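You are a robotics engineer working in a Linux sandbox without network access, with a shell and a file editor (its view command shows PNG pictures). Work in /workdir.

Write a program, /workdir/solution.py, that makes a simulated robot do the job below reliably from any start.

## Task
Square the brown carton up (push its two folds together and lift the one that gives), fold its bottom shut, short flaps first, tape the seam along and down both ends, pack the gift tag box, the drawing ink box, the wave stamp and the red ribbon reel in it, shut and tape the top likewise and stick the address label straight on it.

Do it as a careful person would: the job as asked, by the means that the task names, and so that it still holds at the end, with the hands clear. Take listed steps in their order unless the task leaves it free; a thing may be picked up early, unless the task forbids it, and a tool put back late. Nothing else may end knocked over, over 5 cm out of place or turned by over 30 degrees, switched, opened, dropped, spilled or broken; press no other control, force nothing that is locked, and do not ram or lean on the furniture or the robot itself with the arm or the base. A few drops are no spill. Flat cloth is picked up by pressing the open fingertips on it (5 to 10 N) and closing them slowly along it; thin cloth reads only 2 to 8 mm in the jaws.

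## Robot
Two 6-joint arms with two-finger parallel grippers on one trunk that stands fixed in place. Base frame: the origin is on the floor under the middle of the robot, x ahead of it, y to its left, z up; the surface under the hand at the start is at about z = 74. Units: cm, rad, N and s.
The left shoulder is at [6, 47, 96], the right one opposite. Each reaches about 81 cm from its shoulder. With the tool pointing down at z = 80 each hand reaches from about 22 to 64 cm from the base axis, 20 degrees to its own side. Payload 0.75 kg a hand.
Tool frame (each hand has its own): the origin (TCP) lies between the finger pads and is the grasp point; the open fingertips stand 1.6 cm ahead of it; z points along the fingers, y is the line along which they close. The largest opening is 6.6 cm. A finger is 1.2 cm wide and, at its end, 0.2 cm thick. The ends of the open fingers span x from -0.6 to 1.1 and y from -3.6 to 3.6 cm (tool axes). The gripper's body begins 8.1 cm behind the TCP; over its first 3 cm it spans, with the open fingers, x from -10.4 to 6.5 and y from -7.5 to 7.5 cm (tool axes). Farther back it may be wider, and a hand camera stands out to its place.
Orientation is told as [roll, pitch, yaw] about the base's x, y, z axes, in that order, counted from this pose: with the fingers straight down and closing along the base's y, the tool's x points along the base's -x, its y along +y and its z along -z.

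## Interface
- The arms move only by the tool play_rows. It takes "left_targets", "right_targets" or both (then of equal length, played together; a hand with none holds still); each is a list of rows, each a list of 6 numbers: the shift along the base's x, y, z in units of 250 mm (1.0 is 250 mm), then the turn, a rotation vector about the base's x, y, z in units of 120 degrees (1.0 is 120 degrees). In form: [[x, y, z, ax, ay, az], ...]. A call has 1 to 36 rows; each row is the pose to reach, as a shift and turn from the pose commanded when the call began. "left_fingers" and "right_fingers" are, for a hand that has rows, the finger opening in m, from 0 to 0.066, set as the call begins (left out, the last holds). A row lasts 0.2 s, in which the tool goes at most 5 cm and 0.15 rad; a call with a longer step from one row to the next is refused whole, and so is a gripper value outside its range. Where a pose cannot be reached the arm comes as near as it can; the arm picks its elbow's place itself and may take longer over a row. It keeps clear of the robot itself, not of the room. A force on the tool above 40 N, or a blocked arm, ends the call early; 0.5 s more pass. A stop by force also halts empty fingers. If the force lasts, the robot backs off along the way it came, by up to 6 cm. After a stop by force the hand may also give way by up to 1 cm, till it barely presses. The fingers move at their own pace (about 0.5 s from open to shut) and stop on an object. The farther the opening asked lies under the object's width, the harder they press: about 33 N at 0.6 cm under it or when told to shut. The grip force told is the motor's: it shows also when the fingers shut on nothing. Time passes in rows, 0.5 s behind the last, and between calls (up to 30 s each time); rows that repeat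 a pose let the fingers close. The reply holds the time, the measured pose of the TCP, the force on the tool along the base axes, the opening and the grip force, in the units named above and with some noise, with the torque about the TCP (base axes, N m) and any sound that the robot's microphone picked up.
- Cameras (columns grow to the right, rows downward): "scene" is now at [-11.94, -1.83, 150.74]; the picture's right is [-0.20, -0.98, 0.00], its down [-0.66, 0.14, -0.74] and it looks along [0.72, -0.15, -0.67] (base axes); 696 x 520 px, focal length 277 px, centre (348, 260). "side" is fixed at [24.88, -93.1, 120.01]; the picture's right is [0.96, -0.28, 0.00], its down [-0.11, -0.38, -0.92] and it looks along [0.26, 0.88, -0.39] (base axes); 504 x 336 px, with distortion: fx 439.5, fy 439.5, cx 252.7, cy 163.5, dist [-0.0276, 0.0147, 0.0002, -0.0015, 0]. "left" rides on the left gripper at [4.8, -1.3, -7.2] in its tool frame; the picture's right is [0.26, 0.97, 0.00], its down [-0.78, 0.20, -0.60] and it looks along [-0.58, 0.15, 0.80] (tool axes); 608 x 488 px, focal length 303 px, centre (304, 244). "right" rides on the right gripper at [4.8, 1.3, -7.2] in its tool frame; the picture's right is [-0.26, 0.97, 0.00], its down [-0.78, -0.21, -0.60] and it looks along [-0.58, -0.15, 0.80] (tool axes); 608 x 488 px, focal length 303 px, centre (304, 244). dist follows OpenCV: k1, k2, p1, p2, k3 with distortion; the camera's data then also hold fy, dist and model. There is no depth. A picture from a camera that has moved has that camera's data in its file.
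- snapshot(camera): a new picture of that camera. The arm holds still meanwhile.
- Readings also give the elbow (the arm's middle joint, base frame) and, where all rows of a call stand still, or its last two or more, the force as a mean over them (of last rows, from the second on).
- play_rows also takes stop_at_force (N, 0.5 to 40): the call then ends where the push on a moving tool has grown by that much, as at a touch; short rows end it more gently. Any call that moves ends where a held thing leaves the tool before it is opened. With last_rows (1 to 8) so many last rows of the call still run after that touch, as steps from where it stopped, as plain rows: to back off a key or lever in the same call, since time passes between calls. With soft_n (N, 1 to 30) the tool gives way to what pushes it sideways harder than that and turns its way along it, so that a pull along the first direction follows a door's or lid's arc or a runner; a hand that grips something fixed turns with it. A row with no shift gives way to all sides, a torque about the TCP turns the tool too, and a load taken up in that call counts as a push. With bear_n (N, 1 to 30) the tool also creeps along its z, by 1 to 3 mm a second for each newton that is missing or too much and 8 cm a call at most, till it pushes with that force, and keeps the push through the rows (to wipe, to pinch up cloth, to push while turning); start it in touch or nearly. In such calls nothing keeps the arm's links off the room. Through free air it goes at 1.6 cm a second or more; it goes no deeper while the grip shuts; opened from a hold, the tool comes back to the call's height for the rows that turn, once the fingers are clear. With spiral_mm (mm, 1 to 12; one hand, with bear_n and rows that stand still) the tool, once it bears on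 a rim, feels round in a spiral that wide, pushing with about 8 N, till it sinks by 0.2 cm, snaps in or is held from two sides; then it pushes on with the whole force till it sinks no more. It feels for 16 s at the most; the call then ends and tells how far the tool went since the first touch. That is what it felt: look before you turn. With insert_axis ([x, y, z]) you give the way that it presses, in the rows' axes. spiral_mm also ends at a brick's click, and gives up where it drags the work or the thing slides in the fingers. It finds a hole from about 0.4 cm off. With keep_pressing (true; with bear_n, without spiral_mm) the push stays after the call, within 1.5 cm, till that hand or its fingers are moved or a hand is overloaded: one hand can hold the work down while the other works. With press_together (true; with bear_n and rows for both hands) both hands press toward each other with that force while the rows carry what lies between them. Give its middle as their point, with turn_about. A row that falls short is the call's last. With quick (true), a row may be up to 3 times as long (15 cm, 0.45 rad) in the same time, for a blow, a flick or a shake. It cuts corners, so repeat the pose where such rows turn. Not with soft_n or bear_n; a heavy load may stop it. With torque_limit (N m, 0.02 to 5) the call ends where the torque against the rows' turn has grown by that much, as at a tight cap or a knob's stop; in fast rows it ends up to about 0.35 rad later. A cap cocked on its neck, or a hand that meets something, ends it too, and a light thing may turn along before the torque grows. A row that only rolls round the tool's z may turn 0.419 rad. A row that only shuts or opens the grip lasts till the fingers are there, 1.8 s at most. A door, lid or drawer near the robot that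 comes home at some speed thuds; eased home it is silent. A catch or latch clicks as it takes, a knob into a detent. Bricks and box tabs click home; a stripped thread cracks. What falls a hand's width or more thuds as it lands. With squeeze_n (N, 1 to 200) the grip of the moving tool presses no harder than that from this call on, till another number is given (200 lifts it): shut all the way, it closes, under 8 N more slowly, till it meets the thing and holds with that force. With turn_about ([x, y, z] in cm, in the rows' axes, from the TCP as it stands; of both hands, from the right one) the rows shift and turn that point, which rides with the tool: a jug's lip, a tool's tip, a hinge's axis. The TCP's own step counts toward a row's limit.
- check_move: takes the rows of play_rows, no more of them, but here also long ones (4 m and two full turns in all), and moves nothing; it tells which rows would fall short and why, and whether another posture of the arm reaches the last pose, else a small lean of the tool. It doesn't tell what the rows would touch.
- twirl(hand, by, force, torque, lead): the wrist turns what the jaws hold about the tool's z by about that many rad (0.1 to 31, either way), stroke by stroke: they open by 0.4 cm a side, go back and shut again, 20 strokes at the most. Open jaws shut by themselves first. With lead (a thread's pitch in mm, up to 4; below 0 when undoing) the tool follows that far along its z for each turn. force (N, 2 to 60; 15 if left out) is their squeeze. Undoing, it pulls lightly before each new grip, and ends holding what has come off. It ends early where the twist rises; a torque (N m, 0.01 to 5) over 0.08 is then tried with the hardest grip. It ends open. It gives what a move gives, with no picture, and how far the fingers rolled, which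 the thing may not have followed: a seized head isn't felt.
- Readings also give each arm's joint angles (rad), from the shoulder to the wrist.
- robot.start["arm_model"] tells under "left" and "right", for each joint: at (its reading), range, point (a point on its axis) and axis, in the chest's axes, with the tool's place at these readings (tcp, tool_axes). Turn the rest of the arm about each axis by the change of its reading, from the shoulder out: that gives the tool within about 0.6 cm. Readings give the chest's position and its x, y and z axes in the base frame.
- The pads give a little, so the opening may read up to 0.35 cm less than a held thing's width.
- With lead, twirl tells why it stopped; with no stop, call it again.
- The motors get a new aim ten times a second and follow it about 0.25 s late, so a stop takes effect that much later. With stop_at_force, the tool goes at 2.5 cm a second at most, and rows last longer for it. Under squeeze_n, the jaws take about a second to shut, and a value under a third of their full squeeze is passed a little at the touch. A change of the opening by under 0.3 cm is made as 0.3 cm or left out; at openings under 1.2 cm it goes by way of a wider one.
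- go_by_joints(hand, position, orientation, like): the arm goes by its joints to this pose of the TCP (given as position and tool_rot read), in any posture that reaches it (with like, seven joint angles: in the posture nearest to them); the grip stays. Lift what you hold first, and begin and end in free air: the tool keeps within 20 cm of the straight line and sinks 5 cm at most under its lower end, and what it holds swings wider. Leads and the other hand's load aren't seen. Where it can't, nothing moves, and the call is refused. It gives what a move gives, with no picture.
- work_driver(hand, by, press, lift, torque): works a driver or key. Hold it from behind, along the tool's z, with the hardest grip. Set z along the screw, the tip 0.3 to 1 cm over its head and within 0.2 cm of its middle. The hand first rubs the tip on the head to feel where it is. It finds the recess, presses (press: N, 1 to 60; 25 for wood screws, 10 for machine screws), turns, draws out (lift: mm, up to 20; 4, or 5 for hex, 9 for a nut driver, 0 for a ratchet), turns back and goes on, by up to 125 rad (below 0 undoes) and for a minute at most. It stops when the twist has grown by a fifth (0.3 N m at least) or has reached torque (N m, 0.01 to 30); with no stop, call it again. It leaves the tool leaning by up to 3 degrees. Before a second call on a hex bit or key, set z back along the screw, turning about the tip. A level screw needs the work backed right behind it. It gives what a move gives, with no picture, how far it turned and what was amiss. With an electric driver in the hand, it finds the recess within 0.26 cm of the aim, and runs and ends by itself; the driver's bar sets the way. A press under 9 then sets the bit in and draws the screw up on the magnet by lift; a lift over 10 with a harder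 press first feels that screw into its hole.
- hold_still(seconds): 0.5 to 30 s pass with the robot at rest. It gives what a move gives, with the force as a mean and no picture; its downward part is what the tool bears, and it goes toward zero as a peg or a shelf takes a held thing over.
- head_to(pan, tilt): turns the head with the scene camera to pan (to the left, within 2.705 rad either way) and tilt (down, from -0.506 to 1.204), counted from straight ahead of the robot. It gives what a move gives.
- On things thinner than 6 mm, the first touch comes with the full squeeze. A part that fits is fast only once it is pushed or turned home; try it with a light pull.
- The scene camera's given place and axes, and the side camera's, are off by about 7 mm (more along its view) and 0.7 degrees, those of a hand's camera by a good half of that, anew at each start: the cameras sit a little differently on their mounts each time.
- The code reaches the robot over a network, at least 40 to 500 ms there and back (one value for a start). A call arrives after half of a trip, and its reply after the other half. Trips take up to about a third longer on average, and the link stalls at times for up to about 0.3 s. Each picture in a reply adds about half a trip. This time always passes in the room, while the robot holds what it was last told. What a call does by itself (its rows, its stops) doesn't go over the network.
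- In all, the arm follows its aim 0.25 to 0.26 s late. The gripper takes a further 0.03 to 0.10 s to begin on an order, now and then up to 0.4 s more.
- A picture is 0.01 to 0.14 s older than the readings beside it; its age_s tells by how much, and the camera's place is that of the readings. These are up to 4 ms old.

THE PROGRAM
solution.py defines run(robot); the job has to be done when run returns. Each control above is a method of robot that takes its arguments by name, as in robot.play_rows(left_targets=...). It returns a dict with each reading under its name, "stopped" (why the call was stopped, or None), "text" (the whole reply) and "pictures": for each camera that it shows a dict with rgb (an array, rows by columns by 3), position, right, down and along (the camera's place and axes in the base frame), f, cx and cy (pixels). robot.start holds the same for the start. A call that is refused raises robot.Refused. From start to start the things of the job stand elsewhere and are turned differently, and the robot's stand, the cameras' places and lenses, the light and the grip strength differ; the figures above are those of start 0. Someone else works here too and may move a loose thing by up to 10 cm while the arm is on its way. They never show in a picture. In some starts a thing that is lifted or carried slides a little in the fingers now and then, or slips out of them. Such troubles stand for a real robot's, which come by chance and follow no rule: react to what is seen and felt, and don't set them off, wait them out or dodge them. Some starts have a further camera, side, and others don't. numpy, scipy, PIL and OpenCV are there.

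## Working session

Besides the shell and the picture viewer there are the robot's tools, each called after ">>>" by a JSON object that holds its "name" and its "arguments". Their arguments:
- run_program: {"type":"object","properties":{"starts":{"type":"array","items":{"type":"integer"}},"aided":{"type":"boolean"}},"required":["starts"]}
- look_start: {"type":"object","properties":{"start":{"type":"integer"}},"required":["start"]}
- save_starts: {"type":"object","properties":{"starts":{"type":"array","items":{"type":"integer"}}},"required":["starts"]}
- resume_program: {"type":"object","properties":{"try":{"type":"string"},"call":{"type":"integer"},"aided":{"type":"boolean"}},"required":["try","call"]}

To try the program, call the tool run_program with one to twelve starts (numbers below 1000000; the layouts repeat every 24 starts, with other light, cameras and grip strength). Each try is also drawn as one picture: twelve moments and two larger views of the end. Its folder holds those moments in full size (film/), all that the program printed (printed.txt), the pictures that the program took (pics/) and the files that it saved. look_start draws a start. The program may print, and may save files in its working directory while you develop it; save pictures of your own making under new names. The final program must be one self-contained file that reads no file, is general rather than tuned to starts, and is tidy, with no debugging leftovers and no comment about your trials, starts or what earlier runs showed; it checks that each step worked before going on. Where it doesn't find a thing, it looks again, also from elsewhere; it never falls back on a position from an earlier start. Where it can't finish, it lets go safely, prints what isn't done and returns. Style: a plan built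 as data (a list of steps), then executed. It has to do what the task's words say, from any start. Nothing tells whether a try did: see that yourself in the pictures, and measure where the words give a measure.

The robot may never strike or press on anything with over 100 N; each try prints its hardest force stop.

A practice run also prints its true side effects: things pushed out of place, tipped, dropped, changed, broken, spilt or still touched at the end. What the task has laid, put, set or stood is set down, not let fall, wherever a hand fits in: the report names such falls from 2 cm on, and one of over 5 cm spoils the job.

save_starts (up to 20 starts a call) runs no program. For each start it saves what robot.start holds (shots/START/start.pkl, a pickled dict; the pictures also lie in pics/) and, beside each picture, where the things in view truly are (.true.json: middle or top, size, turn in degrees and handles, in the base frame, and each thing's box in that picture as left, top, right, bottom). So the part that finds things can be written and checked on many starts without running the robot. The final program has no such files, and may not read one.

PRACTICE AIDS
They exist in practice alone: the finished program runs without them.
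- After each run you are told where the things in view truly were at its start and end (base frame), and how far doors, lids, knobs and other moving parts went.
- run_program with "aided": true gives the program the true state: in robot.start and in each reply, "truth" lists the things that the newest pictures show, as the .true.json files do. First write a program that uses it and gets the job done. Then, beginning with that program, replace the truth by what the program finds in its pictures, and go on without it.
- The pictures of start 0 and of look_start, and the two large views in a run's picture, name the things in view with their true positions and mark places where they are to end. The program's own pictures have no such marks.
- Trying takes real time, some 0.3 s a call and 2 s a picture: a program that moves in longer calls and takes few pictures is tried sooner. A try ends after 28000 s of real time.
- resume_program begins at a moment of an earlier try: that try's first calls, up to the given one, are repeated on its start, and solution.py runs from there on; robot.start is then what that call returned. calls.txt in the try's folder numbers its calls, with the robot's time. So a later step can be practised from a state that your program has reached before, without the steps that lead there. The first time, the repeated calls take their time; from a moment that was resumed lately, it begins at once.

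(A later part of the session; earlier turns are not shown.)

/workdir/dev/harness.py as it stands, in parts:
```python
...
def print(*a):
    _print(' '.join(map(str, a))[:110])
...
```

```bash
cd /workdir && cat > tmp/fi.py <<'E'
import sys,re,glob,math,numpy as np
# fi.py run [starts] : fold_in traces of the long flaps in the carton's frame
def rows(d):
    out=[];cur=[]
    for l in open(d+'/trace.txt'):
        w=l.split()
        if 'fold_in' in w[2] or 'keep_up' in w[2]:
            cur.append(l)
        elif cur and 'settle' not in w[2] and 'travel' not in w[2]:
            out.append(cur);cur=[]
    return out
h=math.radians(-29); B=np.array([[math.cos(h),math.sin(h),0],[-math.sin(h),math.cos(h),0],[0,0,1]])
def parse(l):
    r={}
    for m in re.finditer(r'([LR]) \[([^\]]*)\] d\[([^\]]*)\] F\[([^\]]*)\] w([\d.]+)',l):
        r[m[1]]=[B@np.array([float(x) for x in m[i].split()]) for i in (2,3,4)]+[float(m[5])]
    return r
run=sys.argv[1]; which=[int(x) for x in sys.argv[2].split(',')]
for s in sys.argv[3:]:
    d=f'/workdir/runs/{run}_start{s}'
    seqs=[q for q in rows(d) if any('L' in parse(l) and parse(l)['L'][3]<0.5 for l in q)]
    for k in which:
        if k>=len(seqs): continue
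        print('==',run,s,k)
        for l in seqs[k]:
            p=parse(l); w=l.split()
            if 'L' not in p or 'R' not in p: continue
            L,R=p['L'],p['R']
            print(f"{w[1]:>4} {w[2].split('>')[-2][:4]:4} R y{R[0][1]:5.1f} z{R[0][2]:5.1f} d{R[1][0]:4.1f} {R[1][1]:4.1f} {R[1][2]:4.1f} F{R[2][0]:3.0f} {R[2][1]:3.0f} {R[2][2]:3.0f} | L y{L[0][1]:5.1f} z{L[0][2]:5.1f} d{L[1][0]:4.1f} {L[1][1]:4.1f} {L[1][2]:4.1f} F{L[2][0]:3.0f} {L[2][1]:3.0f} {L[2][2]:3.0f}")
E
python3 tmp/fi.py 092 0 18 4 6 14 22 2 16
```

```text
== 092 18 0
 476 fold R y  1.7 z101.7 d 0.1  0.0  0.0 F  1   0   3 | L y 24.6 z101.7 d-0.0 -0.1 -0.1 F -8   1   0
 477 trav R y  1.7 z 98.0 d 0.0  0.0 -0.1 F  0   0   2 | L y 24.6 z 97.9 d 0.1 -0.2  0.0 F  1   0   1
 479 fold R y  4.3 z 98.0 d 0.0 -0.1 -0.1 F -2  -3  -1 | L y 21.7 z 92.2 d 0.3 -0.1  0.0 F  0   0   2
 480 fold R y  5.8 z 97.6 d 0.1  0.0 -0.2 F -2  -9   1 | L y 21.7 z 92.2 d 0.2  0.0 -0.2 F -1   5   0
 482 fold R y  7.0 z 97.0 d 0.4 -0.3 -0.3 F -1 -12   4 | L y 21.7 z 92.2 d 0.5  1.1 -0.4 F  0   9  -1
 483 keep R y  7.0 z 97.0 d 0.3 -0.1 -0.2 F -0 -12   2 | L y 21.7 z 92.2 d 0.6  1.1 -0.5 F  7  10   3
 484 keep R y  7.0 z 97.0 d 0.0  0.0 -0.3 F -1 -10   2 | L y 21.7 z 92.2 d 0.6  1.2 -0.4 F 12  10   0
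 485 keep R y  7.0 z 97.0 d 0.0  0.0  0.2 F -0  -9   2 | L y 21.7 z 92.2 d 0.6  1.0 -0.3 F 11   9   0
 486 fold R y  9.1 z 96.1 d 0.5 -0.3  0.3 F -3 -20   8 | L y 21.7 z 92.2 d 0.7  2.0 -0.7 F  8  15  -1
 487 keep R y  9.1 z 96.1 d 0.3 -0.1  0.3 F -1 -19   9 | L y 21.7 z 92.2 d 0.7  2.1 -0.7 F -3  16  -3
 488 keep R y  9.1 z 96.1 d 0.2  0.1  0.0 F  0 -17   8 | L y 21.7 z 92.2 d 0.8  2.2 -0.6 F -8  16  -4
 490 keep R y  9.1 z 96.1 d 0.3  0.1  0.0 F  1 -14   5 | L y 21.7 z 92.2 d 1.1  2.2 -0.2 F-10  16  -3
 491 fold R y 11.0 z 95.0 d 0.7 -0.6 -0.6 F -1 -20   8 | L y 21.7 z 92.2 d 1.5  3.3 -0.2 F-10  15  -2
 494 keep R y  1.7 z 98.0 d-0.9  0.4  0.1 F  3   4  -1 | L y 24.6 z 97.9 d-0.7 -2.4 -1.0 F  1  -0  -3
== 092 4 0
 518 fold R y  1.7 z101.7 d 0.0  0.0 -0.1 F  0   0   2 | L y 24.5 z101.7 d 0.2  0.0  0.0 F -7   1  -2
 519 trav R y  1.7 z 97.9 d 0.1  0.0 -0.1 F  1  -0   2 | L y 24.5 z 97.9 d 0.2  0.0  0.0 F  0   0   2
 521 fold R y  4.3 z 97.9 d 0.0 -0.1 -0.1 F -2  -3   0 | L y 21.8 z 92.2 d 0.3 -0.1  0.0 F  0   0   2
 522 fold R y  4.4 z 98.0 d 0.1  0.0  0.1 F -1  -5   0 | L y 21.8 z 92.2 d 0.2 -0.2 -0.1 F -5   3   2
 523 fold R y  5.9 z 97.6 d 0.2  0.0  0.0 F -2  -5   2 | L y 21.8 z 92.2 d 0.3  0.2 -0.3 F -3   4  -1
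 525 fold R y  7.4 z 97.0 d 0.5 -0.2  0.0 F -0 -12   4 | L y 21.8 z 92.2 d 0.7  1.6 -0.6 F -0   9   1
 526 keep R y  7.4 z 97.0 d 0.1  0.0  0.0 F -1 -11   5 | L y 21.8 z 92.2 d 0.8  1.7 -0.7 F  8  12   0
 527 keep R y  7.4 z 97.0 d 0.2  0.1  0.0 F  2 -10   3 | L y 21.8 z 92.2 d 0.8  1.7 -0.7 F  7  12  -1
 528 keep R y  7.4 z 97.0 d 0.1 -0.0 -0.1 F  2  -8   4 | L y 21.8 z 92.2 d 0.7  1.4 -0.6 F  8  12  -2
 530 fold R y  9.6 z 96.1 d 0.5 -0.7 -0.1 F -3 -22  10 | L y 21.8 z 92.2 d 1.0  2.8 -1.1 F  7  16  -4
 532 keep R y  1.7 z 97.9 d-0.7  0.1 -0.1 F  2   5  -2 | L y 24.5 z 97.9 d-1.0 -2.8 -0.7 F  1  -2  -3
== 092 6 0
 494 fold R y  1.7 z101.7 d-0.1 -0.0  0.0 F  0   1   2 | L y 24.5 z101.7 d 0.0 -0.4 -0.1 F -8  -1  -1
 495 trav R y  1.7 z 98.0 d 0.1  0.0  0.0 F  1   0   1 | L y 24.5 z 97.9 d-0.0 -0.4  0.0 F  1   0   2
 498 fold R y  4.2 z 98.0 d-0.0  0.1  0.0 F  0  -2   0 | L y 21.7 z 92.2 d-0.0  0.1  0.1 F  2  -1   1
 499 fold R y  4.4 z 98.0 d-0.0  0.1  0.1 F -1  -4   0 | L y 21.7 z 92.2 d-0.1 -0.2 -0.1 F -4   3   0
 500 fold R y  5.7 z 97.6 d-0.0  0.1 -0.1 F -1  -6   2 | L y 21.7 z 92.2 d-0.0  0.2 -0.2 F -1   3   0
 502 fold R y  7.2 z 97.0 d 0.1 -0.2 -0.2 F -1 -10   4 | L y 21.7 z 92.2 d 0.3  1.2 -0.5 F -7   9   0
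 502 keep R y  7.2 z 97.0 d 0.2  0.0 -0.1 F -1 -12   3 | L y 21.7 z 92.2 d 0.3  1.3 -0.6 F -7  11  -1
 504 keep R y  7.2 z 97.0 d 0.2 -0.1 -0.2 F -1 -12   3 | L y 21.7 z 92.2 d 0.5  1.2 -0.5 F -5  12   0
 504 keep R y  7.2 z 97.0 d 0.4 -0.0  0.0 F -0 -14   2 | L y 21.7 z 92.2 d 0.8  1.1 -0.5 F  7  13   2
 506 fold R y  9.1 z 96.1 d 0.5 -0.2  0.1 F -3 -20   9 | L y 21.7 z 92.2 d 1.0  2.3 -0.9 F  3  14  -3
 507 keep R y  9.1 z 96.1 d 0.4 -0.1  0.0 F -1 -20   9 | L y 21.7 z 92.2 d 1.0  2.4 -0.9 F  0  16  -2
 508 keep R y  9.1 z 96.1 d 0.4 -0.0  0.0 F -0 -18   7 | L y 21.7 z 92.2 d 1.0  2.5 -0.8 F -2  15  -3
 509 keep R y  9.1 z 96.1 d 0.3  0.1  0.1 F  1 -16   8 | L y 21.7 z 92.2 d 1.0  2.5 -0.9 F -5  15  -4
 510 fold R y 11.3 z 95.0 d 0.8 -0.4  0.4 F -1 -25  14 | L y 21.7 z 92.2 d 1.4  4.1 -0.9 F -2  15  -2
 513 keep R y  1.7 z 98.0 d-1.0  0.4  0.2 F  2   5  -2 | L y 24.5 z 97.9 d-0.7 -2.3 -0.7 F  1   0  -4
== 092 14 0
 659 fold R y  2.2 z101.7 d 0.0 -0.1 -0.1 F  1   0   1 | L y 25.0 z101.7 d-0.0 -0.1  0.0 F -7   1  -1
 660 trav R y  2.2 z 97.9 d 0.0  0.0 -0.1 F  0   0   2 | L y 25.0 z 98.0 d 0.1 -0.0  0.1 F  0   0   2
 664 fold R y  4.8 z 97.9 d 0.0  0.0 -0.1 F -2  -3   0 | L y 22.4 z 92.2 d 0.1 -0.0  0.1 F  1   0   2
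 665 fold R y  5.0 z 98.0 d 0.0  0.1  0.0 F -2  -5   0 | L y 22.4 z 92.2 d 0.0 -0.2 -0.1 F -1   2   1
 667 fold R y  6.4 z 97.6 d 0.2  0.0  0.0 F -2  -8   2 | L y 22.4 z 92.2 d 0.1  0.2 -0.3 F -5   5   0
 668 fold R y  7.8 z 97.0 d 0.6 -0.2 -0.1 F -2 -13   4 | L y 22.4 z 92.2 d 0.5  1.5 -0.6 F -5   9  -2
 670 keep R y  7.8 z 97.0 d 0.3 -0.1 -0.1 F  0 -13   5 | L y 22.4 z 92.2 d 0.7  1.8 -0.6 F  4  13   2
 671 keep R y  7.8 z 97.0 d 0.1 -0.0 -0.2 F  0 -11   3 | L y 22.4 z 92.2 d 0.8  1.7 -0.7 F  8  12  -2
 673 keep R y  7.8 z 97.0 d-0.0  0.1  0.0 F  1 -11   3 | L y 22.4 z 92.2 d 0.8  1.7 -0.6 F 12  11  -2
 675 fold R y  9.9 z 96.3 d 0.0  0.0  0.0 F  0   0   3 | L y 25.9 z 91.3 d 0.0  0.0  0.0 F -0   1   0
== 092 22 0
 426 fold R y  1.5 z101.7 d 0.0  0.0 -0.1 F  1   0   2 | L y 24.3 z101.7 d 0.1 -0.2  0.1 F -8   2  -1
 426 trav R y  1.5 z 97.9 d 0.0  0.1  0.0 F  1   0   3 | L y 24.3 z 98.0 d 0.0 -0.1  0.3 F  2   1   1
 430 fold R y  4.1 z 97.9 d 0.0  0.0 -0.1 F -2  -3   0 | L y 21.7 z 92.2 d 0.0  0.0 -0.1 F  0   0   1
 431 fold R y  4.2 z 98.0 d 0.0  0.1  0.0 F -1  -4   0 | L y 21.7 z 92.2 d-0.0 -0.1 -0.2 F -3   2   2
 432 fold R y  5.7 z 97.6 d 0.2  0.0 -0.1 F -1  -7   2 | L y 21.7 z 92.2 d-0.1  0.0 -0.6 F -6   5   0
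 433 fold R y  6.9 z 97.0 d 0.5 -0.1 -0.2 F -1 -12   4 | L y 21.7 z 92.2 d 0.4  1.3 -0.7 F -6   9  -2
 434 keep R y  6.9 z 97.0 d 0.1 -0.0 -0.3 F  1 -11   3 | L y 21.7 z 92.2 d 0.6  1.4 -0.7 F  3  11   0
 435 keep R y  6.9 z 97.0 d-0.0 -0.1 -0.2 F -0 -10   2 | L y 21.7 z 92.2 d 0.6  1.2 -0.7 F  8  11   0
 436 keep R y  6.9 z 97.0 d 0.1 -0.0  0.0 F -0 -12   1 | L y 21.7 z 92.2 d 0.6  1.2 -0.7 F 12  11  -2
 438 fold R y  9.2 z 96.1 d 0.4 -0.3  0.3 F -3 -22  10 | L y 21.7 z 92.2 d 0.9  2.7 -1.0 F  6  17  -5
 439 keep R y  9.1 z 96.4 d 0.0  0.0  0.0 F  0  -2   5 | L y 24.8 z 90.9 d 0.0  0.0  0.0 F -3   2   0
== 092 2 0
 415 fold R y  1.5 z101.7 d 0.0  0.0 -0.1 F  0   0   2 | L y 24.4 z101.7 d-0.2 -0.1  0.1 F -6   1  -2
 416 trav R y  1.5 z 97.9 d 0.1  0.0 -0.1 F  0   0   2 | L y 24.4 z 98.0 d-0.2 -0.1  0.2 F  1   0   2
 420 fold R y  4.1 z 97.9 d 0.0  0.0 -0.1 F -2  -5   0 | L y 21.7 z 92.2 d 0.3  0.1  0.0 F  0   0   2
 421 fold R y  4.3 z 98.0 d 0.1  0.0  0.0 F -2  -5  -1 | L y 21.7 z 92.2 d 0.2  0.0 -0.1 F  2   2   0
 422 fold R y  5.7 z 97.6 d 0.1 -0.0 -0.1 F -1  -9   2 | L y 21.7 z 92.2 d 0.3  0.3 -0.1 F -3   5   1
 424 fold R y  7.2 z 97.0 d 0.3 -0.2 -0.2 F -1 -12   4 | L y 21.7 z 92.2 d 0.6  1.0 -0.2 F  1   8   0
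 424 keep R y  7.2 z 97.0 d 0.3 -0.2 -0.2 F  0  -9   2 | L y 21.7 z 92.2 d 0.3  1.0 -0.8 F  6   7  -1
 426 keep R y  7.2 z 97.0 d 0.3 -0.2 -0.3 F  1  -8   1 | L y 21.7 z 92.2 d 0.3  0.7 -1.0 F  8   8  -1
 426 keep R y  7.2 z 97.0 d 0.0  0.1  0.0 F  3  -7   1 | L y 21.7 z 92.2 d 0.2  0.3 -1.1 F  9   8  -4
 428 fold R y  8.3 z 96.1 d-0.1 -0.0  0.1 F -0 -14   3 | L y 21.7 z 92.2 d 0.1  0.4 -1.1 F  8   8  -3
 429 fold R y  9.1 z 95.0 d-0.1 -0.0 -0.1 F -0  -9   5 | L y 21.7 z 92.2 d-0.1  0.2 -1.0 F  2   6  -2
 430 fold R y  9.2 z 93.8 d-0.2  0.1  0.0 F  2  -1   6 | L y 21.7 z 92.2 d 0.0  0.0 -0.4 F  2   3  -1
 431 fold R y  9.2 z 91.9 d 0.2  0.3  1.0 F -1   0  16 | L y 21.7 z 92.2 d 0.2  0.2  0.1 F -2  -0   0
 434 fold R y  9.2 z 91.9 d 0.2  0.3  0.9 F -1   0  17 | L y 21.7 z 92.2 d 0.2  0.2  0.2 F  0  -1   3
 435 fold R y  6.8 z 97.2 d 0.0  0.0 -0.2 F  1   4  -2 | L y 23.2 z 92.2 d 0.0 -0.2 -0.5 F  7  -1  -1
 445 fold R y  1.8 z101.7 d-0.1 -0.0 -0.1 F  0   0   3 | L y 24.5 z101.7 d 0.1 -0.2  0.0 F -7   1  -1
 446 trav R y  1.8 z 98.0 d-0.1 -0.0  0.0 F  0   0   2 | L y 24.5 z 98.0 d 0.0 -0.1  0.1 F  2   0   1
 448 fold R y  4.5 z 92.2 d-0.0 -0.4 -0.4 F -1  -3   1 | L y 21.9 z 98.0 d 0.0  0.0  0.0 F -8   1  -1
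 449 fold R y  4.5 z 92.2 d-0.0 -0.1 -0.2 F -2  -7   2 | L y 20.2 z 97.6 d 0.3  0.6  0.0 F -7   5   1
 450 keep R y  4.5 z 92.2 d 0.0 -0.1 -0.3 F -3 -10   1 | L y 20.2 z 97.6 d 0.2  0.6 -0.3 F  5   5   2
 451 keep R y  4.5 z 92.2 d 0.0  0.0 -0.2 F -2  -9   2 | L y 20.2 z 97.6 d 0.2  0.5 -0.5 F  8   4   1
 452 keep R y  4.5 z 92.2 d 0.0  0.0 -0.2 F -2 -10   1 | L y 20.2 z 97.6 d 0.0  0.0  0.2 F  7   5   1
 453 fold R y  4.5 z 92.2 d-0.0  0.1 -0.2 F -1  -9   1 | L y 19.2 z 97.0 d-0.2 -0.6  0.7 F  2   5   3
 455 fold R y  4.5 z 92.2 d 0.0  0.1 -0.2 F -2  -7   0 | L y 18.2 z 96.1 d-0.4 -0.8  0.3 F -1   6   6
 456 fold R y  4.5 z 92.2 d-0.1  0.2 -0.2 F -1  -3   2 | L y 17.5 z 95.0 d-0.6 -1.0 -0.1 F  1   3   6
 457 fold R y  4.5 z 92.2 d-0.0  0.1 -0.2 F  0   0   0 | L y 17.1 z 93.8 d-0.9 -1.3 -0.5 F -1   0   6
 458 fold R y  4.5 z 92.2 d-0.0  0.1 -0.2 F  1   2   0 | L y 16.9 z 91.9 d 0.3  0.1  1.3 F -1   0  18
 460 fold R y  4.5 z 92.2 d 0.0  0.0 -0.3 F  0   1   0 | L y 16.9 z 91.9 d 0.3  0.1  1.2 F -0   1  18
 462 fold R y  2.9 z 92.2 d 0.0  0.0  0.0 F  2   5  -2 | L y 19.4 z 97.2 d 0.1  0.0 -0.7 F  2  -2  -2
== 092 16 0
 619 fold R y  1.7 z101.7 d 0.1 -0.0  0.0 F  2   1   3 | L y 24.4 z101.7 d 0.0 -0.2  0.3 F -7   1   0
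 620 trav R y  1.7 z 97.9 d 0.1  0.0  0.1 F  1  -0   1 | L y 24.4 z 98.0 d 0.1 -0.3  0.2 F  0  -1   2
 624 fold R y  4.3 z 98.0 d 0.0  0.0 -0.2 F -2  -3   0 | L y 21.7 z 92.2 d 0.2  0.2  0.2 F  1  -0   2
 625 fold R y  4.4 z 98.0 d-0.0  0.1  0.0 F -1  -4   0 | L y 21.7 z 92.2 d 0.0 -0.4  0.2 F -0   1   1
 627 fold R y  5.8 z 97.6 d 0.0  0.0 -0.2 F -1  -7   1 | L y 21.7 z 92.2 d-0.2 -0.1 -0.2 F  3   3   0
 628 fold R y  7.0 z 97.0 d 0.2 -0.1 -0.3 F -2 -10   3 | L y 21.7 z 92.2 d 0.1  0.9 -0.4 F -5   7  -2
 629 keep R y  7.0 z 97.0 d 0.2 -0.1 -0.3 F -1 -10   1 | L y 21.7 z 92.2 d 0.2  0.9 -0.4 F  1   8   0
 630 keep R y  7.0 z 97.0 d 0.2  0.0 -0.2 F  0  -7   2 | L y 21.7 z 92.2 d 0.4  0.9 -0.4 F  0   9   0
 631 keep R y  7.0 z 97.0 d 0.0  0.0  0.2 F -0  -9   2 | L y 21.7 z 92.2 d 0.5  0.6 -0.4 F  6  10   0
 632 fold R y  8.6 z 96.1 d 0.1 -0.2  0.3 F -2 -17   8 | L y 21.7 z 92.2 d 0.5  1.1 -0.5 F  3  12  -2
 633 keep R y  8.6 z 96.1 d 0.1 -0.0  0.1 F -1 -17   8 | L y 21.7 z 92.2 d 0.5  1.3 -0.6 F  6  12   0
 634 keep R y  8.6 z 96.1 d 0.1  0.0  0.1 F -1 -15   8 | L y 21.7 z 92.2 d 0.5  1.3 -0.5 F  7  13  -1
 635 keep R y  8.6 z 96.1 d 0.1  0.0  0.0 F -0 -14   6 | L y 21.7 z 92.2 d 0.6  1.2 -0.5 F 11  11  -1
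 636 fold R y 10.0 z 95.0 d 0.3 -0.4 -0.5 F -0 -16   7 | L y 21.7 z 92.2 d 0.6  2.0 -0.6 F -2  12  -3
 638 keep R y 10.0 z 95.0 d 0.3 -0.2 -0.4 F -1 -15   5 | L y 21.7 z 92.2 d 0.8  1.7 -0.5 F  3  12   0
 638 keep R y 10.0 z 95.0 d-0.1  0.3  0.0 F  0  -9   5 | L y 21.7 z 92.2 d 0.4  0.5 -0.2 F  6   7   0
 640 fold R y  9.2 z 93.8 d-0.6  0.3 -0.3 F  0   0   4 | L y 21.7 z 92.2 d-0.0 -1.2  0.5 F -6   2   0
 641 fold R y  9.3 z 91.9 d 0.3  0.3  1.2 F -1  -2  18 | L y 21.7 z 92.2 d 0.3  0.3  0.1 F -6   1   1
 643 fold R y  9.3 z 91.9 d 0.3  0.4  1.2 F -2  -1  19 | L y 21.7 z 92.2 d 0.3  0.3  0.1 F -5   1   2
 645 fold R y  6.9 z 97.2 d-0.1  0.0  0.0 F  2   5  -1 | L y 23.3 z 92.2 d-0.1 -0.0 -0.8 F  5  -1  -1
 654 fold R y  2.1 z101.7 d-0.2 -0.1  0.0 F  0   0   1 | L y 24.8 z101.7 d 0.2  0.0  0.0 F -4   0   0
 655 trav R y  2.1 z 98.0 d-0.2 -0.1  0.0 F  0   1   2 | L y 24.8 z 98.0 d 0.2  0.0  0.1 F  1   0   1
 660 fold R y  4.8 z 92.2 d-0.3 -0.4 -0.3 F -2  -5   2 | L y 22.2 z 98.0 d-0.2 -0.1  0.3 F -5   2  -1
 662 fold R y  4.8 z 92.2 d-0.3 -0.1 -0.3 F -1  -5   1 | L y 20.5 z 97.6 d-0.4 -0.2  0.5 F -6   4   1
 663 fold R y  4.8 z 92.2 d-0.2 -0.1 -0.3 F -1  -9   1 | L y 19.4 z 97.0 d 0.0  0.8  0.4 F -5   9   2
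 664 keep R y  4.8 z 92.2 d 0.1 -0.2 -0.4 F -1 -11   0 | L y 19.4 z 97.0 d 0.3  0.6 -0.1 F -6   9   1
 665 keep R y  4.8 z 92.2 d 0.1 -0.0 -0.4 F -2 -11   0 | L y 19.4 z 97.0 d 0.4  0.7  0.0 F  0   8   3
 666 keep R y  4.8 z 92.2 d 0.1 -0.0 -0.5 F  0 -13   0 | L y 19.4 z 97.0 d 0.3  0.7 -0.7 F  8   8   3
 667 fold R y  4.8 z 92.2 d 0.1 -0.0 -0.4 F  0 -13   0 | L y 18.5 z 96.1 d 0.5  1.9 -0.3 F -1  12   5
 668 keep R y  4.8 z 92.2 d 0.2  0.0 -0.4 F  1 -13   0 | L y 18.5 z 96.1 d 0.8  1.9 -0.4 F -3  13   5
 669 keep R y  4.8 z 92.2 d 0.2  0.0 -0.4 F  1 -11   0 | L y 18.5 z 96.1 d 0.8  1.9 -0.4 F -4  13   4
 670 keep R y  4.8 z 92.2 d 0.1  0.0 -0.4 F  1 -10   0 | L y 18.5 z 96.1 d 0.7  1.4 -0.2 F -5  12   3
 671 fold R y  4.8 z 92.2 d 0.1  0.0 -0.4 F  1  -4   0 | L y 17.8 z 95.0 d 0.8  1.8 -0.2 F -2  12   6
 672 keep R y  4.8 z 92.2 d 0.0  0.0 -0.5 F  2  -5   0 | L y 17.8 z 95.0 d 0.9  1.9 -0.3 F -0  11   6
 673 keep R y  4.8 z 92.2 d 0.0  0.0 -0.5 F  3  -7  -1 | L y 17.8 z 95.0 d 0.9  1.7 -0.3 F  3  10   6
 674 keep R y  4.8 z 92.2 d 0.0  0.0 -0.5 F  1  -6   0 | L y 17.8 z 95.0 d 0.9  1.7 -0.3 F  8   9   8
 675 fold R y  4.8 z 92.2 d 0.1 -0.0 -0.5 F  1  -4  -1 | L y 17.4 z 93.8 d 0.9  2.0  0.7 F -8   9  14
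 676 keep R y  4.8 z 92.2 d 0.1 -0.0 -0.5 F  1  -6   0 | L y 17.4 z 93.8 d 0.8  1.4  0.1 F  8   6  13
 677 keep R y  4.8 z 92.2 d 0.1 -0.0 -0.5 F  1  -6   0 | L y 17.4 z 93.8 d 0.7  1.4 -0.1 F  9   7  11
 678 keep R y  4.8 z 92.2 d 0.1  0.0 -0.5 F  1  -4   0 | L y 17.4 z 93.8 d 0.8  1.5  0.0 F  4   7  10
 680 fold R y  4.8 z 92.2 d-0.0 -0.1 -0.5 F -0   1  -1 | L y 17.2 z 91.9 d 0.3  0.3  1.2 F  4  -1  16
 682 fold R y  4.8 z 92.2 d-0.0 -0.1 -0.5 F  0   0   0 | L y 17.2 z 91.9 d 0.3  0.3  1.1 F  3  -1  16
 684 fold R y  3.2 z 92.2 d 0.1  0.0  0.0 F  3   3  -1 | L y 19.6 z 97.2 d 0.0 -0.1 -0.3 F  4  -1  -3
```

```bash
cd /workdir && python3 tmp/fi.py 091 0 18 14 22 | awk '/==/{n=0} n++<15' ; ls -la dev/old | tail -8; ls runs/091_start18 runs/092_start18; diff runs/091_start18/solution.py runs/092_start18/solution.py 2>/dev/null | grep -c .
```

```text
== 091 18 0
 478 fold R y  1.8 z101.7 d 0.1  0.0  0.0 F  1  -0   3 | L y 24.6 z101.7 d 0.1 -0.3  0.0 F -9   1  -1
 479 trav R y  1.8 z 98.0 d-0.0  0.1  0.0 F  0   1   2 | L y 24.6 z 97.9 d 0.3 -0.3  0.2 F  2   0   2
 484 fold R y  4.4 z 98.0 d-0.1 -0.0 -0.1 F -0  -4  -1 | L y 21.9 z 92.2 d 0.1  0.2  1.1 F  2   0   0
 486 fold R y  6.0 z 97.6 d 0.0  0.0 -0.2 F -3  -9   2 | L y 21.9 z 92.2 d 0.2  0.3  0.9 F -0   4   2
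 487 fold R y  7.5 z 97.0 d 0.4 -0.3 -0.3 F -0 -12   4 | L y 21.9 z 92.2 d 0.4  1.0  1.0 F  2   6   1
 488 keep R y  7.5 z 97.0 d 0.1  0.0 -0.1 F -1 -11   2 | L y 21.9 z 92.2 d 0.3  0.9  0.6 F  8   7   0
 489 keep R y  7.5 z 97.0 d 0.1  0.0 -0.1 F  0  -9   1 | L y 21.9 z 92.2 d 0.3  0.6  0.5 F  8   8   0
 490 keep R y  7.5 z 97.0 d 0.0  0.0 -0.2 F  0  -7   0 | L y 21.9 z 92.2 d 0.2  0.6  0.5 F  9   8  -2
 491 fold R y  8.7 z 96.1 d 0.1 -0.3 -0.4 F -2 -15   4 | L y 21.9 z 92.2 d 0.1  0.4  0.5 F  6   8  -3
 492 fold R y  9.2 z 95.0 d 0.0 -0.2 -0.2 F -1 -11   7 | L y 21.9 z 92.2 d 0.1  0.4  0.6 F  1   7  -1
 494 fold R y  9.3 z 93.8 d 0.0 -0.1 -0.1 F  1  -3   8 | L y 21.9 z 92.2 d 0.3  0.3  0.6 F -3   4   1
 495 fold R y  9.4 z 91.9 d 0.1  0.4  1.3 F -1  -0  22 | L y 21.9 z 92.2 d 0.4  0.0  0.1 F -2  -0   0
 498 fold R y  9.4 z 91.9 d 0.1  0.4  1.4 F -1  -0  19 | L y 21.9 z 92.2 d 0.5  0.2  0.2 F -4   1   0
 499 fold R y  7.0 z 97.2 d 0.0  0.1 -0.1 F  1   5  -2 | L y 23.5 z 92.2 d 0.3 -0.3 -0.4 F  5  -1   0
== 091 14 0
 688 fold R y  2.2 z101.7 d 0.0  0.0 -0.1 F  0   0   2 | L y 25.0 z101.7 d 0.2  0.0  0.0 F -8   0  -2
 689 trav R y  2.2 z 97.9 d 0.1  0.0  0.0 F  1  -2   2 | L y 25.0 z 98.0 d 0.1 -0.0  0.1 F  1   0   2
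 692 fold R y  4.8 z 98.0 d 0.1  0.0  0.0 F -2  -3   0 | L y 22.3 z 92.2 d 0.2  0.1 -0.1 F  1   0   2
 694 fold R y  5.0 z 98.0 d 0.0  0.1  0.0 F -2  -5   1 | L y 22.3 z 92.2 d 0.2  0.1 -0.1 F -3   2   2
 695 fold R y  6.4 z 97.6 d 0.3 -0.1 -0.1 F -2  -8   2 | L y 22.3 z 92.2 d 0.3  0.4 -0.2 F  3   5   3
 697 fold R y  8.0 z 97.0 d 0.5 -0.2 -0.1 F -0 -10   5 | L y 22.3 z 92.2 d 0.6  1.1 -0.2 F -4   8   2
 698 keep R y  8.0 z 97.0 d 0.4 -0.1 -0.1 F -0 -12   2 | L y 22.3 z 92.2 d 0.4  1.0 -0.2 F  8   9   2
 700 keep R y  8.0 z 97.0 d 0.3 -0.1 -0.2 F  0  -9   2 | L y 22.3 z 92.2 d 0.5  1.0 -0.2 F 10   9   2
 701 keep R y  8.0 z 97.0 d 0.1 -0.0 -0.3 F  1  -8   0 | L y 22.3 z 92.2 d 0.2  0.7 -0.1 F 10   9   1
 703 fold R y  9.3 z 96.1 d-0.3 -0.1 -0.2 F -1  -7   2 | L y 22.3 z 92.2 d-0.0 -0.1 -0.1 F  9   5   1
 704 fold R y  9.3 z 95.0 d-0.4  0.1  0.0 F  1  -4   6 | L y 22.3 z 92.2 d-0.4 -0.9  0.2 F -4   6  -2
 706 fold R y  9.7 z 93.8 d-0.4 -0.0 -0.4 F -1  -2   6 | L y 22.3 z 92.2 d-0.3 -1.0  0.1 F -7   3   0
 708 fold R y  9.8 z 91.9 d 0.1  0.4  1.3 F -1   0  19 | L y 22.3 z 92.2 d 0.3  0.3  0.0 F -6   1   0
 710 fold R y  9.8 z 91.9 d 0.1  0.4  1.3 F -0   1  20 | L y 22.3 z 92.2 d 0.3  0.3 -0.1 F -4  -0   0
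-rw-r--r-- 1 agent agent  3547 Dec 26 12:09 base0.py
-rw-r--r-- 1 agent agent  1901 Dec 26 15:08 e1.py
-rw-r--r-- 1 agent agent 23600 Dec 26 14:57 rig0.py
drwxr-xr-x 2 agent agent  4096 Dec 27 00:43 src_0045
drwxr-xr-x 2 agent agent  4096 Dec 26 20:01 src_080
drwxr-xr-x 2 agent agent  4096 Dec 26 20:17 src_081
drwxr-xr-x 2 agent agent  4096 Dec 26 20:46 src_083
drwxr-xr-x 2 agent agent  4096 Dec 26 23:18 src_2320
runs/091_start18:
calls.txt
film
film.png
log.txt
pics
printed.txt
shots.pkl
solution.py
steps.pkl
text.txt
trace.txt

runs/092_start18:
calls.txt
film
film.png
log.txt
pics
printed.txt
shots.pkl
solution.py
steps.pkl
text.txt
trace.txt
127
```

```bash
cd /workdir && diff runs/091_start18/solution.py runs/092_start18/solution.py | cut -c1-190 | head -130; python3 tmp/fi.py 091 0 22 17 | cut -c1-100 | head -50
```

```text
698c698
<         return self.edges > 0.5 and self.fill > 0.4 and self.shown > 0.3
---
>         return self.edges > 0.5 and self.fill > max(0.28, 0.2 / self.edges) and self.shown > 0.3
969c969
<     for hand, x, y in (('left', 42, 10), ('right', 44, -50), ('right', 52, -20), ('left', 50, 20), ('right', 42, -78)):
---
>     for hand, x, y in (('left', 42, 10), ('right', 44, -50), ('right', 52, -20), ('left', 50, 20), ('left', 33, 10), ('right', 42, -78)):
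1655a1656,1659
>     @property
>     def on_flaps(self):
>         return self.middle[2] > ON_BOTTOM + 1
> 
1929,1930c1933,1935
< OVER_NEAR_EDGE = [(-9, 1.3, 47, 0, -9), (-10.3, 1.3, 48, 0, -9), (-12.8, 0.8, 51, 0, 0), (-12.9, -1.5, 54, 0, 0)]
< DOWN_NEAR_END = [(-11.6, -1.7, 56, 5.5, 0), (-11.6, -3.1, 59, 5.5, 0), (-11.6, -4.5, 61, 5.5, 0), (-11.6, -5.8, 61, 5.5, 0)]
---
> OVER_NEAR_EDGE = [(-9, 1.3, 47, 0, -9), (-10.3, 1.3, 48, 0, -9), (-12.8, 0.8, 51, 0, 0), (-12.9, -0.5, 53, 0, 0)]
> ONTO_NEAR_END = [(-11.6, -0.5, 55, 5.5, 0), (-11.6, -1.6, 57, 5.5, 0), (-11.6, -3, 59, 5.5, 0)]
> DOWN_NEAR_END = [(-11.6, -4.4, 61, 5.5, 0), (-11.6, -5.8, 61, 5.5, 0)]
2008,2009c2013,2017
<     job.move({'left': shifted(pose, UP * 1.5)}, speed=5)
<     if job.press({'left': pose}, 11)['left'] > 1.6:
---
>     job.move({'left': shifted(pose, UP * 1.5)}, speed=5, push={'left': -UP * 7})
>     job.move({'left': pose}, speed=3, hold=2, push={'left': -UP * 12})
>     height = job.left.pose[0][2] - pose[0][2]
>     log('held', height, job.left.force); tc('', True)
>     if height > 1.6:
2010a2019
>     job.left.seen_off(-UP * height)
2018c2027
<     pose = tip_at(box.top + box.along * along + box.across * across, aim(box.heading - 65, 55))
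---
>     pose = job.left.within_reach(tip_at(box.top + box.along * along + box.across * across, aim(box.heading - 65, 55)))
2053a2063,2073
> def cross_near_edge(job):
>     """Set the roller on the near end just below the top; higher, if the roll is not heard paying out."""
>     roll_tape(job, OVER_NEAR_EDGE)
>     job.heard = []
>     for _ in range(3):
>         roll_tape(job, ONTO_NEAR_END, feel=True)
>         if 'rip' in job.heard:
>             return
>         job.right.seen_off(-UP * 0.9)
> 
> 
2074c2094
<         drag_box(job, -9, -29)
---
>         slide_box(job, -9, -29)
2080c2100
<     stages = TO_FAR_END + UP_FAR_END + OVER_FAR_EDGE + ONTO_TOP + ALONG_TOP + OVER_NEAR_EDGE + DOWN_NEAR_END + CUT
---
>     stages = TO_FAR_END + UP_FAR_END + OVER_FAR_EDGE + ONTO_TOP + ALONG_TOP + OVER_NEAR_EDGE + ONTO_NEAR_END + DOWN_NEAR_END + CUT
2089c2109
<     hold_at(job, 2, 0.5)
---
>     hold_at(job, 1.7, 1.2)
2091c2111
<     roll_tape(job, OVER_NEAR_EDGE)
---
>     cross_near_edge(job)
2136c2156
< def take_sides(job, pivot, onward, width, force):
---
> def take_sides(job, pivot, turn, onward, width, force):
2138,2139c2158,2159
<     job.travel(each_hand([by_sides(pivot + UP * 5, heading, clear=5), by_sides(pivot, heading)] + onward), job.floor, {'left': 0, 'right': width})
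<     job.move(by_sides(pivot, heading, clear=3), speed=8)
---
>     job.travel(each_hand([by_sides(pivot + UP * 5, heading, turn, 5), by_sides(pivot, heading, turn)] + onward), job.floor, {'left': 0, 'right': width})
>     job.move(by_sides(pivot, heading, turn, 3), speed=8)
2141,2142c2161,2162
<     job.move(by_sides(pivot, heading, clear=0.3), speed=4)
<     job.move(by_sides(pivot, heading), hold=4, push=squeeze(heading, force))
---
>     job.move(by_sides(pivot, heading, turn, 0.3), speed=4)
>     job.move(by_sides(pivot, heading, turn), hold=4, push=squeeze(heading, force))
2152c2172
<     """Slide the carton on its flaps between both hands."""
---
>     """Slide the carton between both hands."""
2158,2160c2178,2180
<         pivot = box.middle - UP * 2
<         stages = [(pivot + shift * share, box.heading + turn * share) for share in (1 / 3, 2 / 3, 1)]
<         take_sides(job, pivot, [by_sides(*stage) for stage in stages], WIDEST, force)
---
>         pivot, roll = (box.middle - UP * 2, 0) if box.on_flaps else (box.top - UP * 1.5, 180)
>         stages = [(pivot + shift * share, box.heading + turn * share, roll) for share in (1 / 3, 2 / 3, 1)]
>         take_sides(job, pivot, roll, [by_sides(*stage) for stage in stages], WIDEST, force)
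2165c2185
<         leave_sides(job, pivot + shift, 0)
---
>         leave_sides(job, pivot + shift, roll)
2189c2209
<         take_sides(job, pivot, carry + [by_sides(at_height(high, ON_BOTTOM + PIVOT), box.heading, 180)], 4, force)
---
>         take_sides(job, pivot, 0, carry + [by_sides(at_height(high, ON_BOTTOM + PIVOT), box.heading, 180)], 4, force)
2201c2221
<     if job.box.middle[2] > ON_BOTTOM + 1:
---
>     if job.box.on_flaps:
2307,2325d2326
< def drag_box(job, y, heading):
<     """Slide the shut carton with the fingertips of both hands on its top."""
<     for _ in range(4):
<         box = find_box(job)
<         shift, turn = at_height(work_spot(job, y) - box.middle, 0), heading - box.heading
<         if norm(shift) < 2.5 and abs(turn) < 8:
<             return
<         spots = {'left': (-5, 4.5, -60, 45), 'right': (4, -4.5, 45, 25)}
<         ways = {hand: [tip_at(box.top + UP * 0.3 + shift * share + yawed(box.heading + turn * share) @ vec(along, across, 0), aim(toward, tilt))
<                        for share in np.linspace(0, 1, 5)] for hand, (along, across, toward, tilt) in spots.items()}
<         if job.left.posture_for(ways['left'])[0] < 0.05:
<             ways = {'right': [tip_at(box.top + UP * 0.3 + shift * share, aim(45, 25)) for share in (0, 1)]}
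<         job.travel({hand: [shifted(way[0], UP * 2.5)] + way for hand, way in ways.items()}, job.floor, dict.fromkeys(ways, 0))
<         job.settle(*ways)
<         drag(job, ways, 7)
<         box.middle, box.heading = box.middle + shift, heading
<     raise Trouble('the carton does not come into place')
< 
< 
2452c2453
<     ('slide the carton away from the label feeder', drag_box, -16, -29),
---
>     ('slide the carton away from the label feeder', slide_box, -16, -29),
== 091 17 0
 627 fold R y  2.0 z101.7 d 0.0 -0.1 -0.2 F -0   1   2 | L y 24.8 z101.7 d-0.1 -0.2  0.1 F -8   0  -
 628 trav R y  2.0 z 97.9 d 0.0 -0.1 -0.1 F  1   0   2 | L y 24.8 z 97.9 d-0.0 -0.1  0.2 F  2  -1   
 631 fold R y  4.6 z 98.0 d 0.0  0.0 -0.1 F -1  -4  -1 | L y 22.0 z 92.2 d 0.0 -0.1 -0.1 F -2   1   
 632 fold R y  4.6 z 98.0 d 0.1  0.0 -0.1 F -2  -5   0 | L y 22.0 z 92.2 d-0.1 -0.6 -0.2 F -1   2   
 633 fold R y  6.1 z 97.6 d 0.2 -0.1 -0.3 F -2  -8   2 | L y 22.0 z 92.2 d 0.0 -0.1 -0.3 F  2   3   
 635 fold R y  7.3 z 97.0 d 0.2 -0.2 -0.3 F -1 -12   4 | L y 22.0 z 92.2 d 0.2  0.2 -0.3 F  8   6   
 636 fold R y  8.6 z 96.1 d 0.3 -0.3 -0.5 F -2 -13   6 | L y 22.0 z 92.2 d 0.2  0.5 -0.3 F -3   7   
 638 fold R y  9.5 z 95.0 d 0.4 -0.3 -0.2 F -1 -10   7 | L y 22.0 z 92.2 d 0.2  0.6 -0.3 F -2   5   
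 639 keep R y  9.5 z 95.0 d 0.4 -0.3 -0.3 F -1 -11   6 | L y 22.0 z 92.2 d 0.2  0.6 -0.3 F -0   7   
 640 keep R y  9.5 z 95.0 d 0.5 -0.2 -0.3 F -1 -11   4 | L y 22.0 z 92.2 d 0.5  0.6 -0.2 F  4   7   
 641 keep R y  9.5 z 95.0 d 0.2  0.0 -0.2 F  2  -9   3 | L y 22.0 z 92.2 d 0.2  0.6 -0.2 F 10   6   
 643 fold R y  9.5 z 93.8 d-0.0  0.1 -0.3 F  1  -3   6 | L y 22.0 z 92.2 d-0.1 -0.0  0.1 F -6   3   
 644 fold R y  9.6 z 91.9 d 0.3  0.5  1.2 F -1   2  20 | L y 22.0 z 92.2 d 0.2  0.1  0.1 F -8   0   
 647 fold R y  9.6 z 91.9 d 0.2  0.5  1.1 F -0   1  20 | L y 22.0 z 92.2 d 0.1  0.0  0.0 F -6   1   
 649 fold R y  7.2 z 97.2 d 0.0  0.1  0.1 F  3   5  -1 | L y 23.6 z 92.2 d-0.2 -0.2 -0.9 F  1  -0   
 662 fold R y  2.6 z101.7 d 0.0 -0.1 -0.2 F  1   0   3 | L y 25.3 z101.7 d 0.0 -0.1  0.2 F -9   1  -
 664 trav R y  2.6 z 98.0 d-0.1 -0.0  0.0 F  0   0   1 | L y 25.3 z 98.0 d 0.0  0.0  0.0 F  4  -0   
 667 fold R y  5.3 z 92.2 d-0.1 -0.3 -0.2 F -2  -3   1 | L y 22.7 z 98.0 d 0.0  0.0  0.1 F -4   1   
 668 fold R y  5.3 z 92.2 d-0.1 -0.2 -0.3 F -2  -8  -1 | L y 21.0 z 97.6 d 0.1  0.0  0.3 F -8   5  -
 670 fold R y  5.3 z 92.2 d-0.1 -0.0 -0.2 F -0  -9   1 | L y 19.8 z 97.0 d 0.6  1.0  0.1 F -2   7   
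 671 keep R y  5.3 z 92.2 d 0.0 -0.1 -0.2 F -3 -12   2 | L y 19.8 z 97.0 d 0.4  1.3 -1.3 F  3   9   
 672 keep R y  5.3 z 92.2 d 0.0 -0.1 -0.3 F -0  -9   1 | L y 19.8 z 97.0 d-0.4 -0.6  0.3 F  6   7   
 673 fold R y  5.3 z 92.2 d 0.1 -0.0 -0.2 F -2 -10   1 | L y 18.9 z 96.1 d-0.1 -0.0  1.0 F -2   7   
 675 fold R y  5.3 z 92.2 d 0.1  0.0 -0.2 F -2  -5   1 | L y 18.2 z 95.0 d-0.1 -0.2  0.4 F  3   4   
 676 fold R y  5.3 z 92.2 d 0.0  0.0 -0.2 F -1  -2   0 | L y 17.9 z 93.8 d-0.7 -0.8 -0.6 F -7   2   
 678 fold R y  5.3 z 92.2 d 0.0  0.0 -0.2 F  0  -1   0 | L y 17.7 z 91.9 d 0.3  0.3  1.0 F -4   1  1
 680 fold R y  5.3 z 92.2 d 0.0  0.0 -0.2 F  0   0  -1 | L y 17.7 z 91.9 d 0.3  0.3  1.1 F -3   2  1
 682 fold R y  3.7 z 92.2 d 0.1  0.0  0.1 F  2   5  -2 | L y 20.1 z 97.2 d 0.1 -0.0 -0.7 F  0   0  -
```

```bash
cd /workdir && python3 tmp/fi.py 092 0 21 23 | awk '/==/{p=0;print} $5=="92.2"{p=1} p' | cut -c1-104 | head -60; grep -h -A7 'far long bottom flap : ' runs/092_start2[13]/log.txt | grep -v ' box ' | cut -c1-150; grep -n 'FLAP\b.*=\|LONG_HINGE.*=' src/*.py | head -3
```

```text
== 092 21 0
== 092 23 0
589 TROUBLE in fold the far long bottom flap : the flaps do not give ['fold_long_flap:1917', 'fold_in:1851', 'keep_up:1833']
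598 TRUE c [44.4 -11.6 86.1] ex -29.9 ez [-0.0, 0.0, -1.0] th 87 bb11 fb50 ft6 lb89 rb90
598 flaps (-25, 60) (12, 90) (12, 91) (50, 53) (75, 50)
598 TRUE c [44.4 -11.6 86.1] ex -29.9 ez [-0.0, 0.0, -1.0] th 87 bb11 fb50 ft6 lb89 rb90
605 TRUE c [44.4 -11.6 86.1] ex -29.9 ez [-0.0, 0.0, -1.0] th 87 bb11 fb50 ft6 lb89 rb90
--
529 TROUBLE in fold the far long bottom flap : the flaps do not give ['fold_long_flap:1917', 'fold_in:1851', 'keep_up:1833']
538 TRUE c [42.4 -12. 86.1] ex -31.9 ez [-0.0, 0.0, -1.0] th 87 bb6 fb50 lb91 rb89
538 flaps (-24, 72) (6, 95) (7, 95) (50, 61) (75, 60)
538 TRUE c [42.4 -12. 86.1] ex -31.9 ez [-0.0, 0.0, -1.0] th 87 bb6 fb50 lb91 rb89
552 pinch left 0.0
552 TROUBLE in fold the far long bottom flap : the flap is not in the fingers ['fold_long_flap:1916', 'bring_box:1799', 'swing:1782']
565 TRUE c [43.9 -10. 86.1] ex -30.7 ez [-0.0, 0.0, -1.0] th 87 bb47 bt7 fb50 lb89 rb90
565 flaps (-25, 70) (1, 70) (29, 90) (47, 96) (74, 91)
565 TRUE c [43.9 -10. 86.1] ex -30.7 ez [-0.0, 0.0, -1.0] th 87 bb47 bt7 fb50 lb89 rb90
571 TRUE c [43.9 -10. 86.1] ex -30.7 ez [-0.0, -0.0, -1.0] th 87 bb47 bt7 fb50 lb89 rb90
src/d_things.py:4:LENGTH, WIDTH, BOARD, FLAP = 20.0, 14.0, 0.35, 7.05
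src/d_things.py:5:LONG_HINGE, SHORT_HINGE = 5.07, 4.68
```

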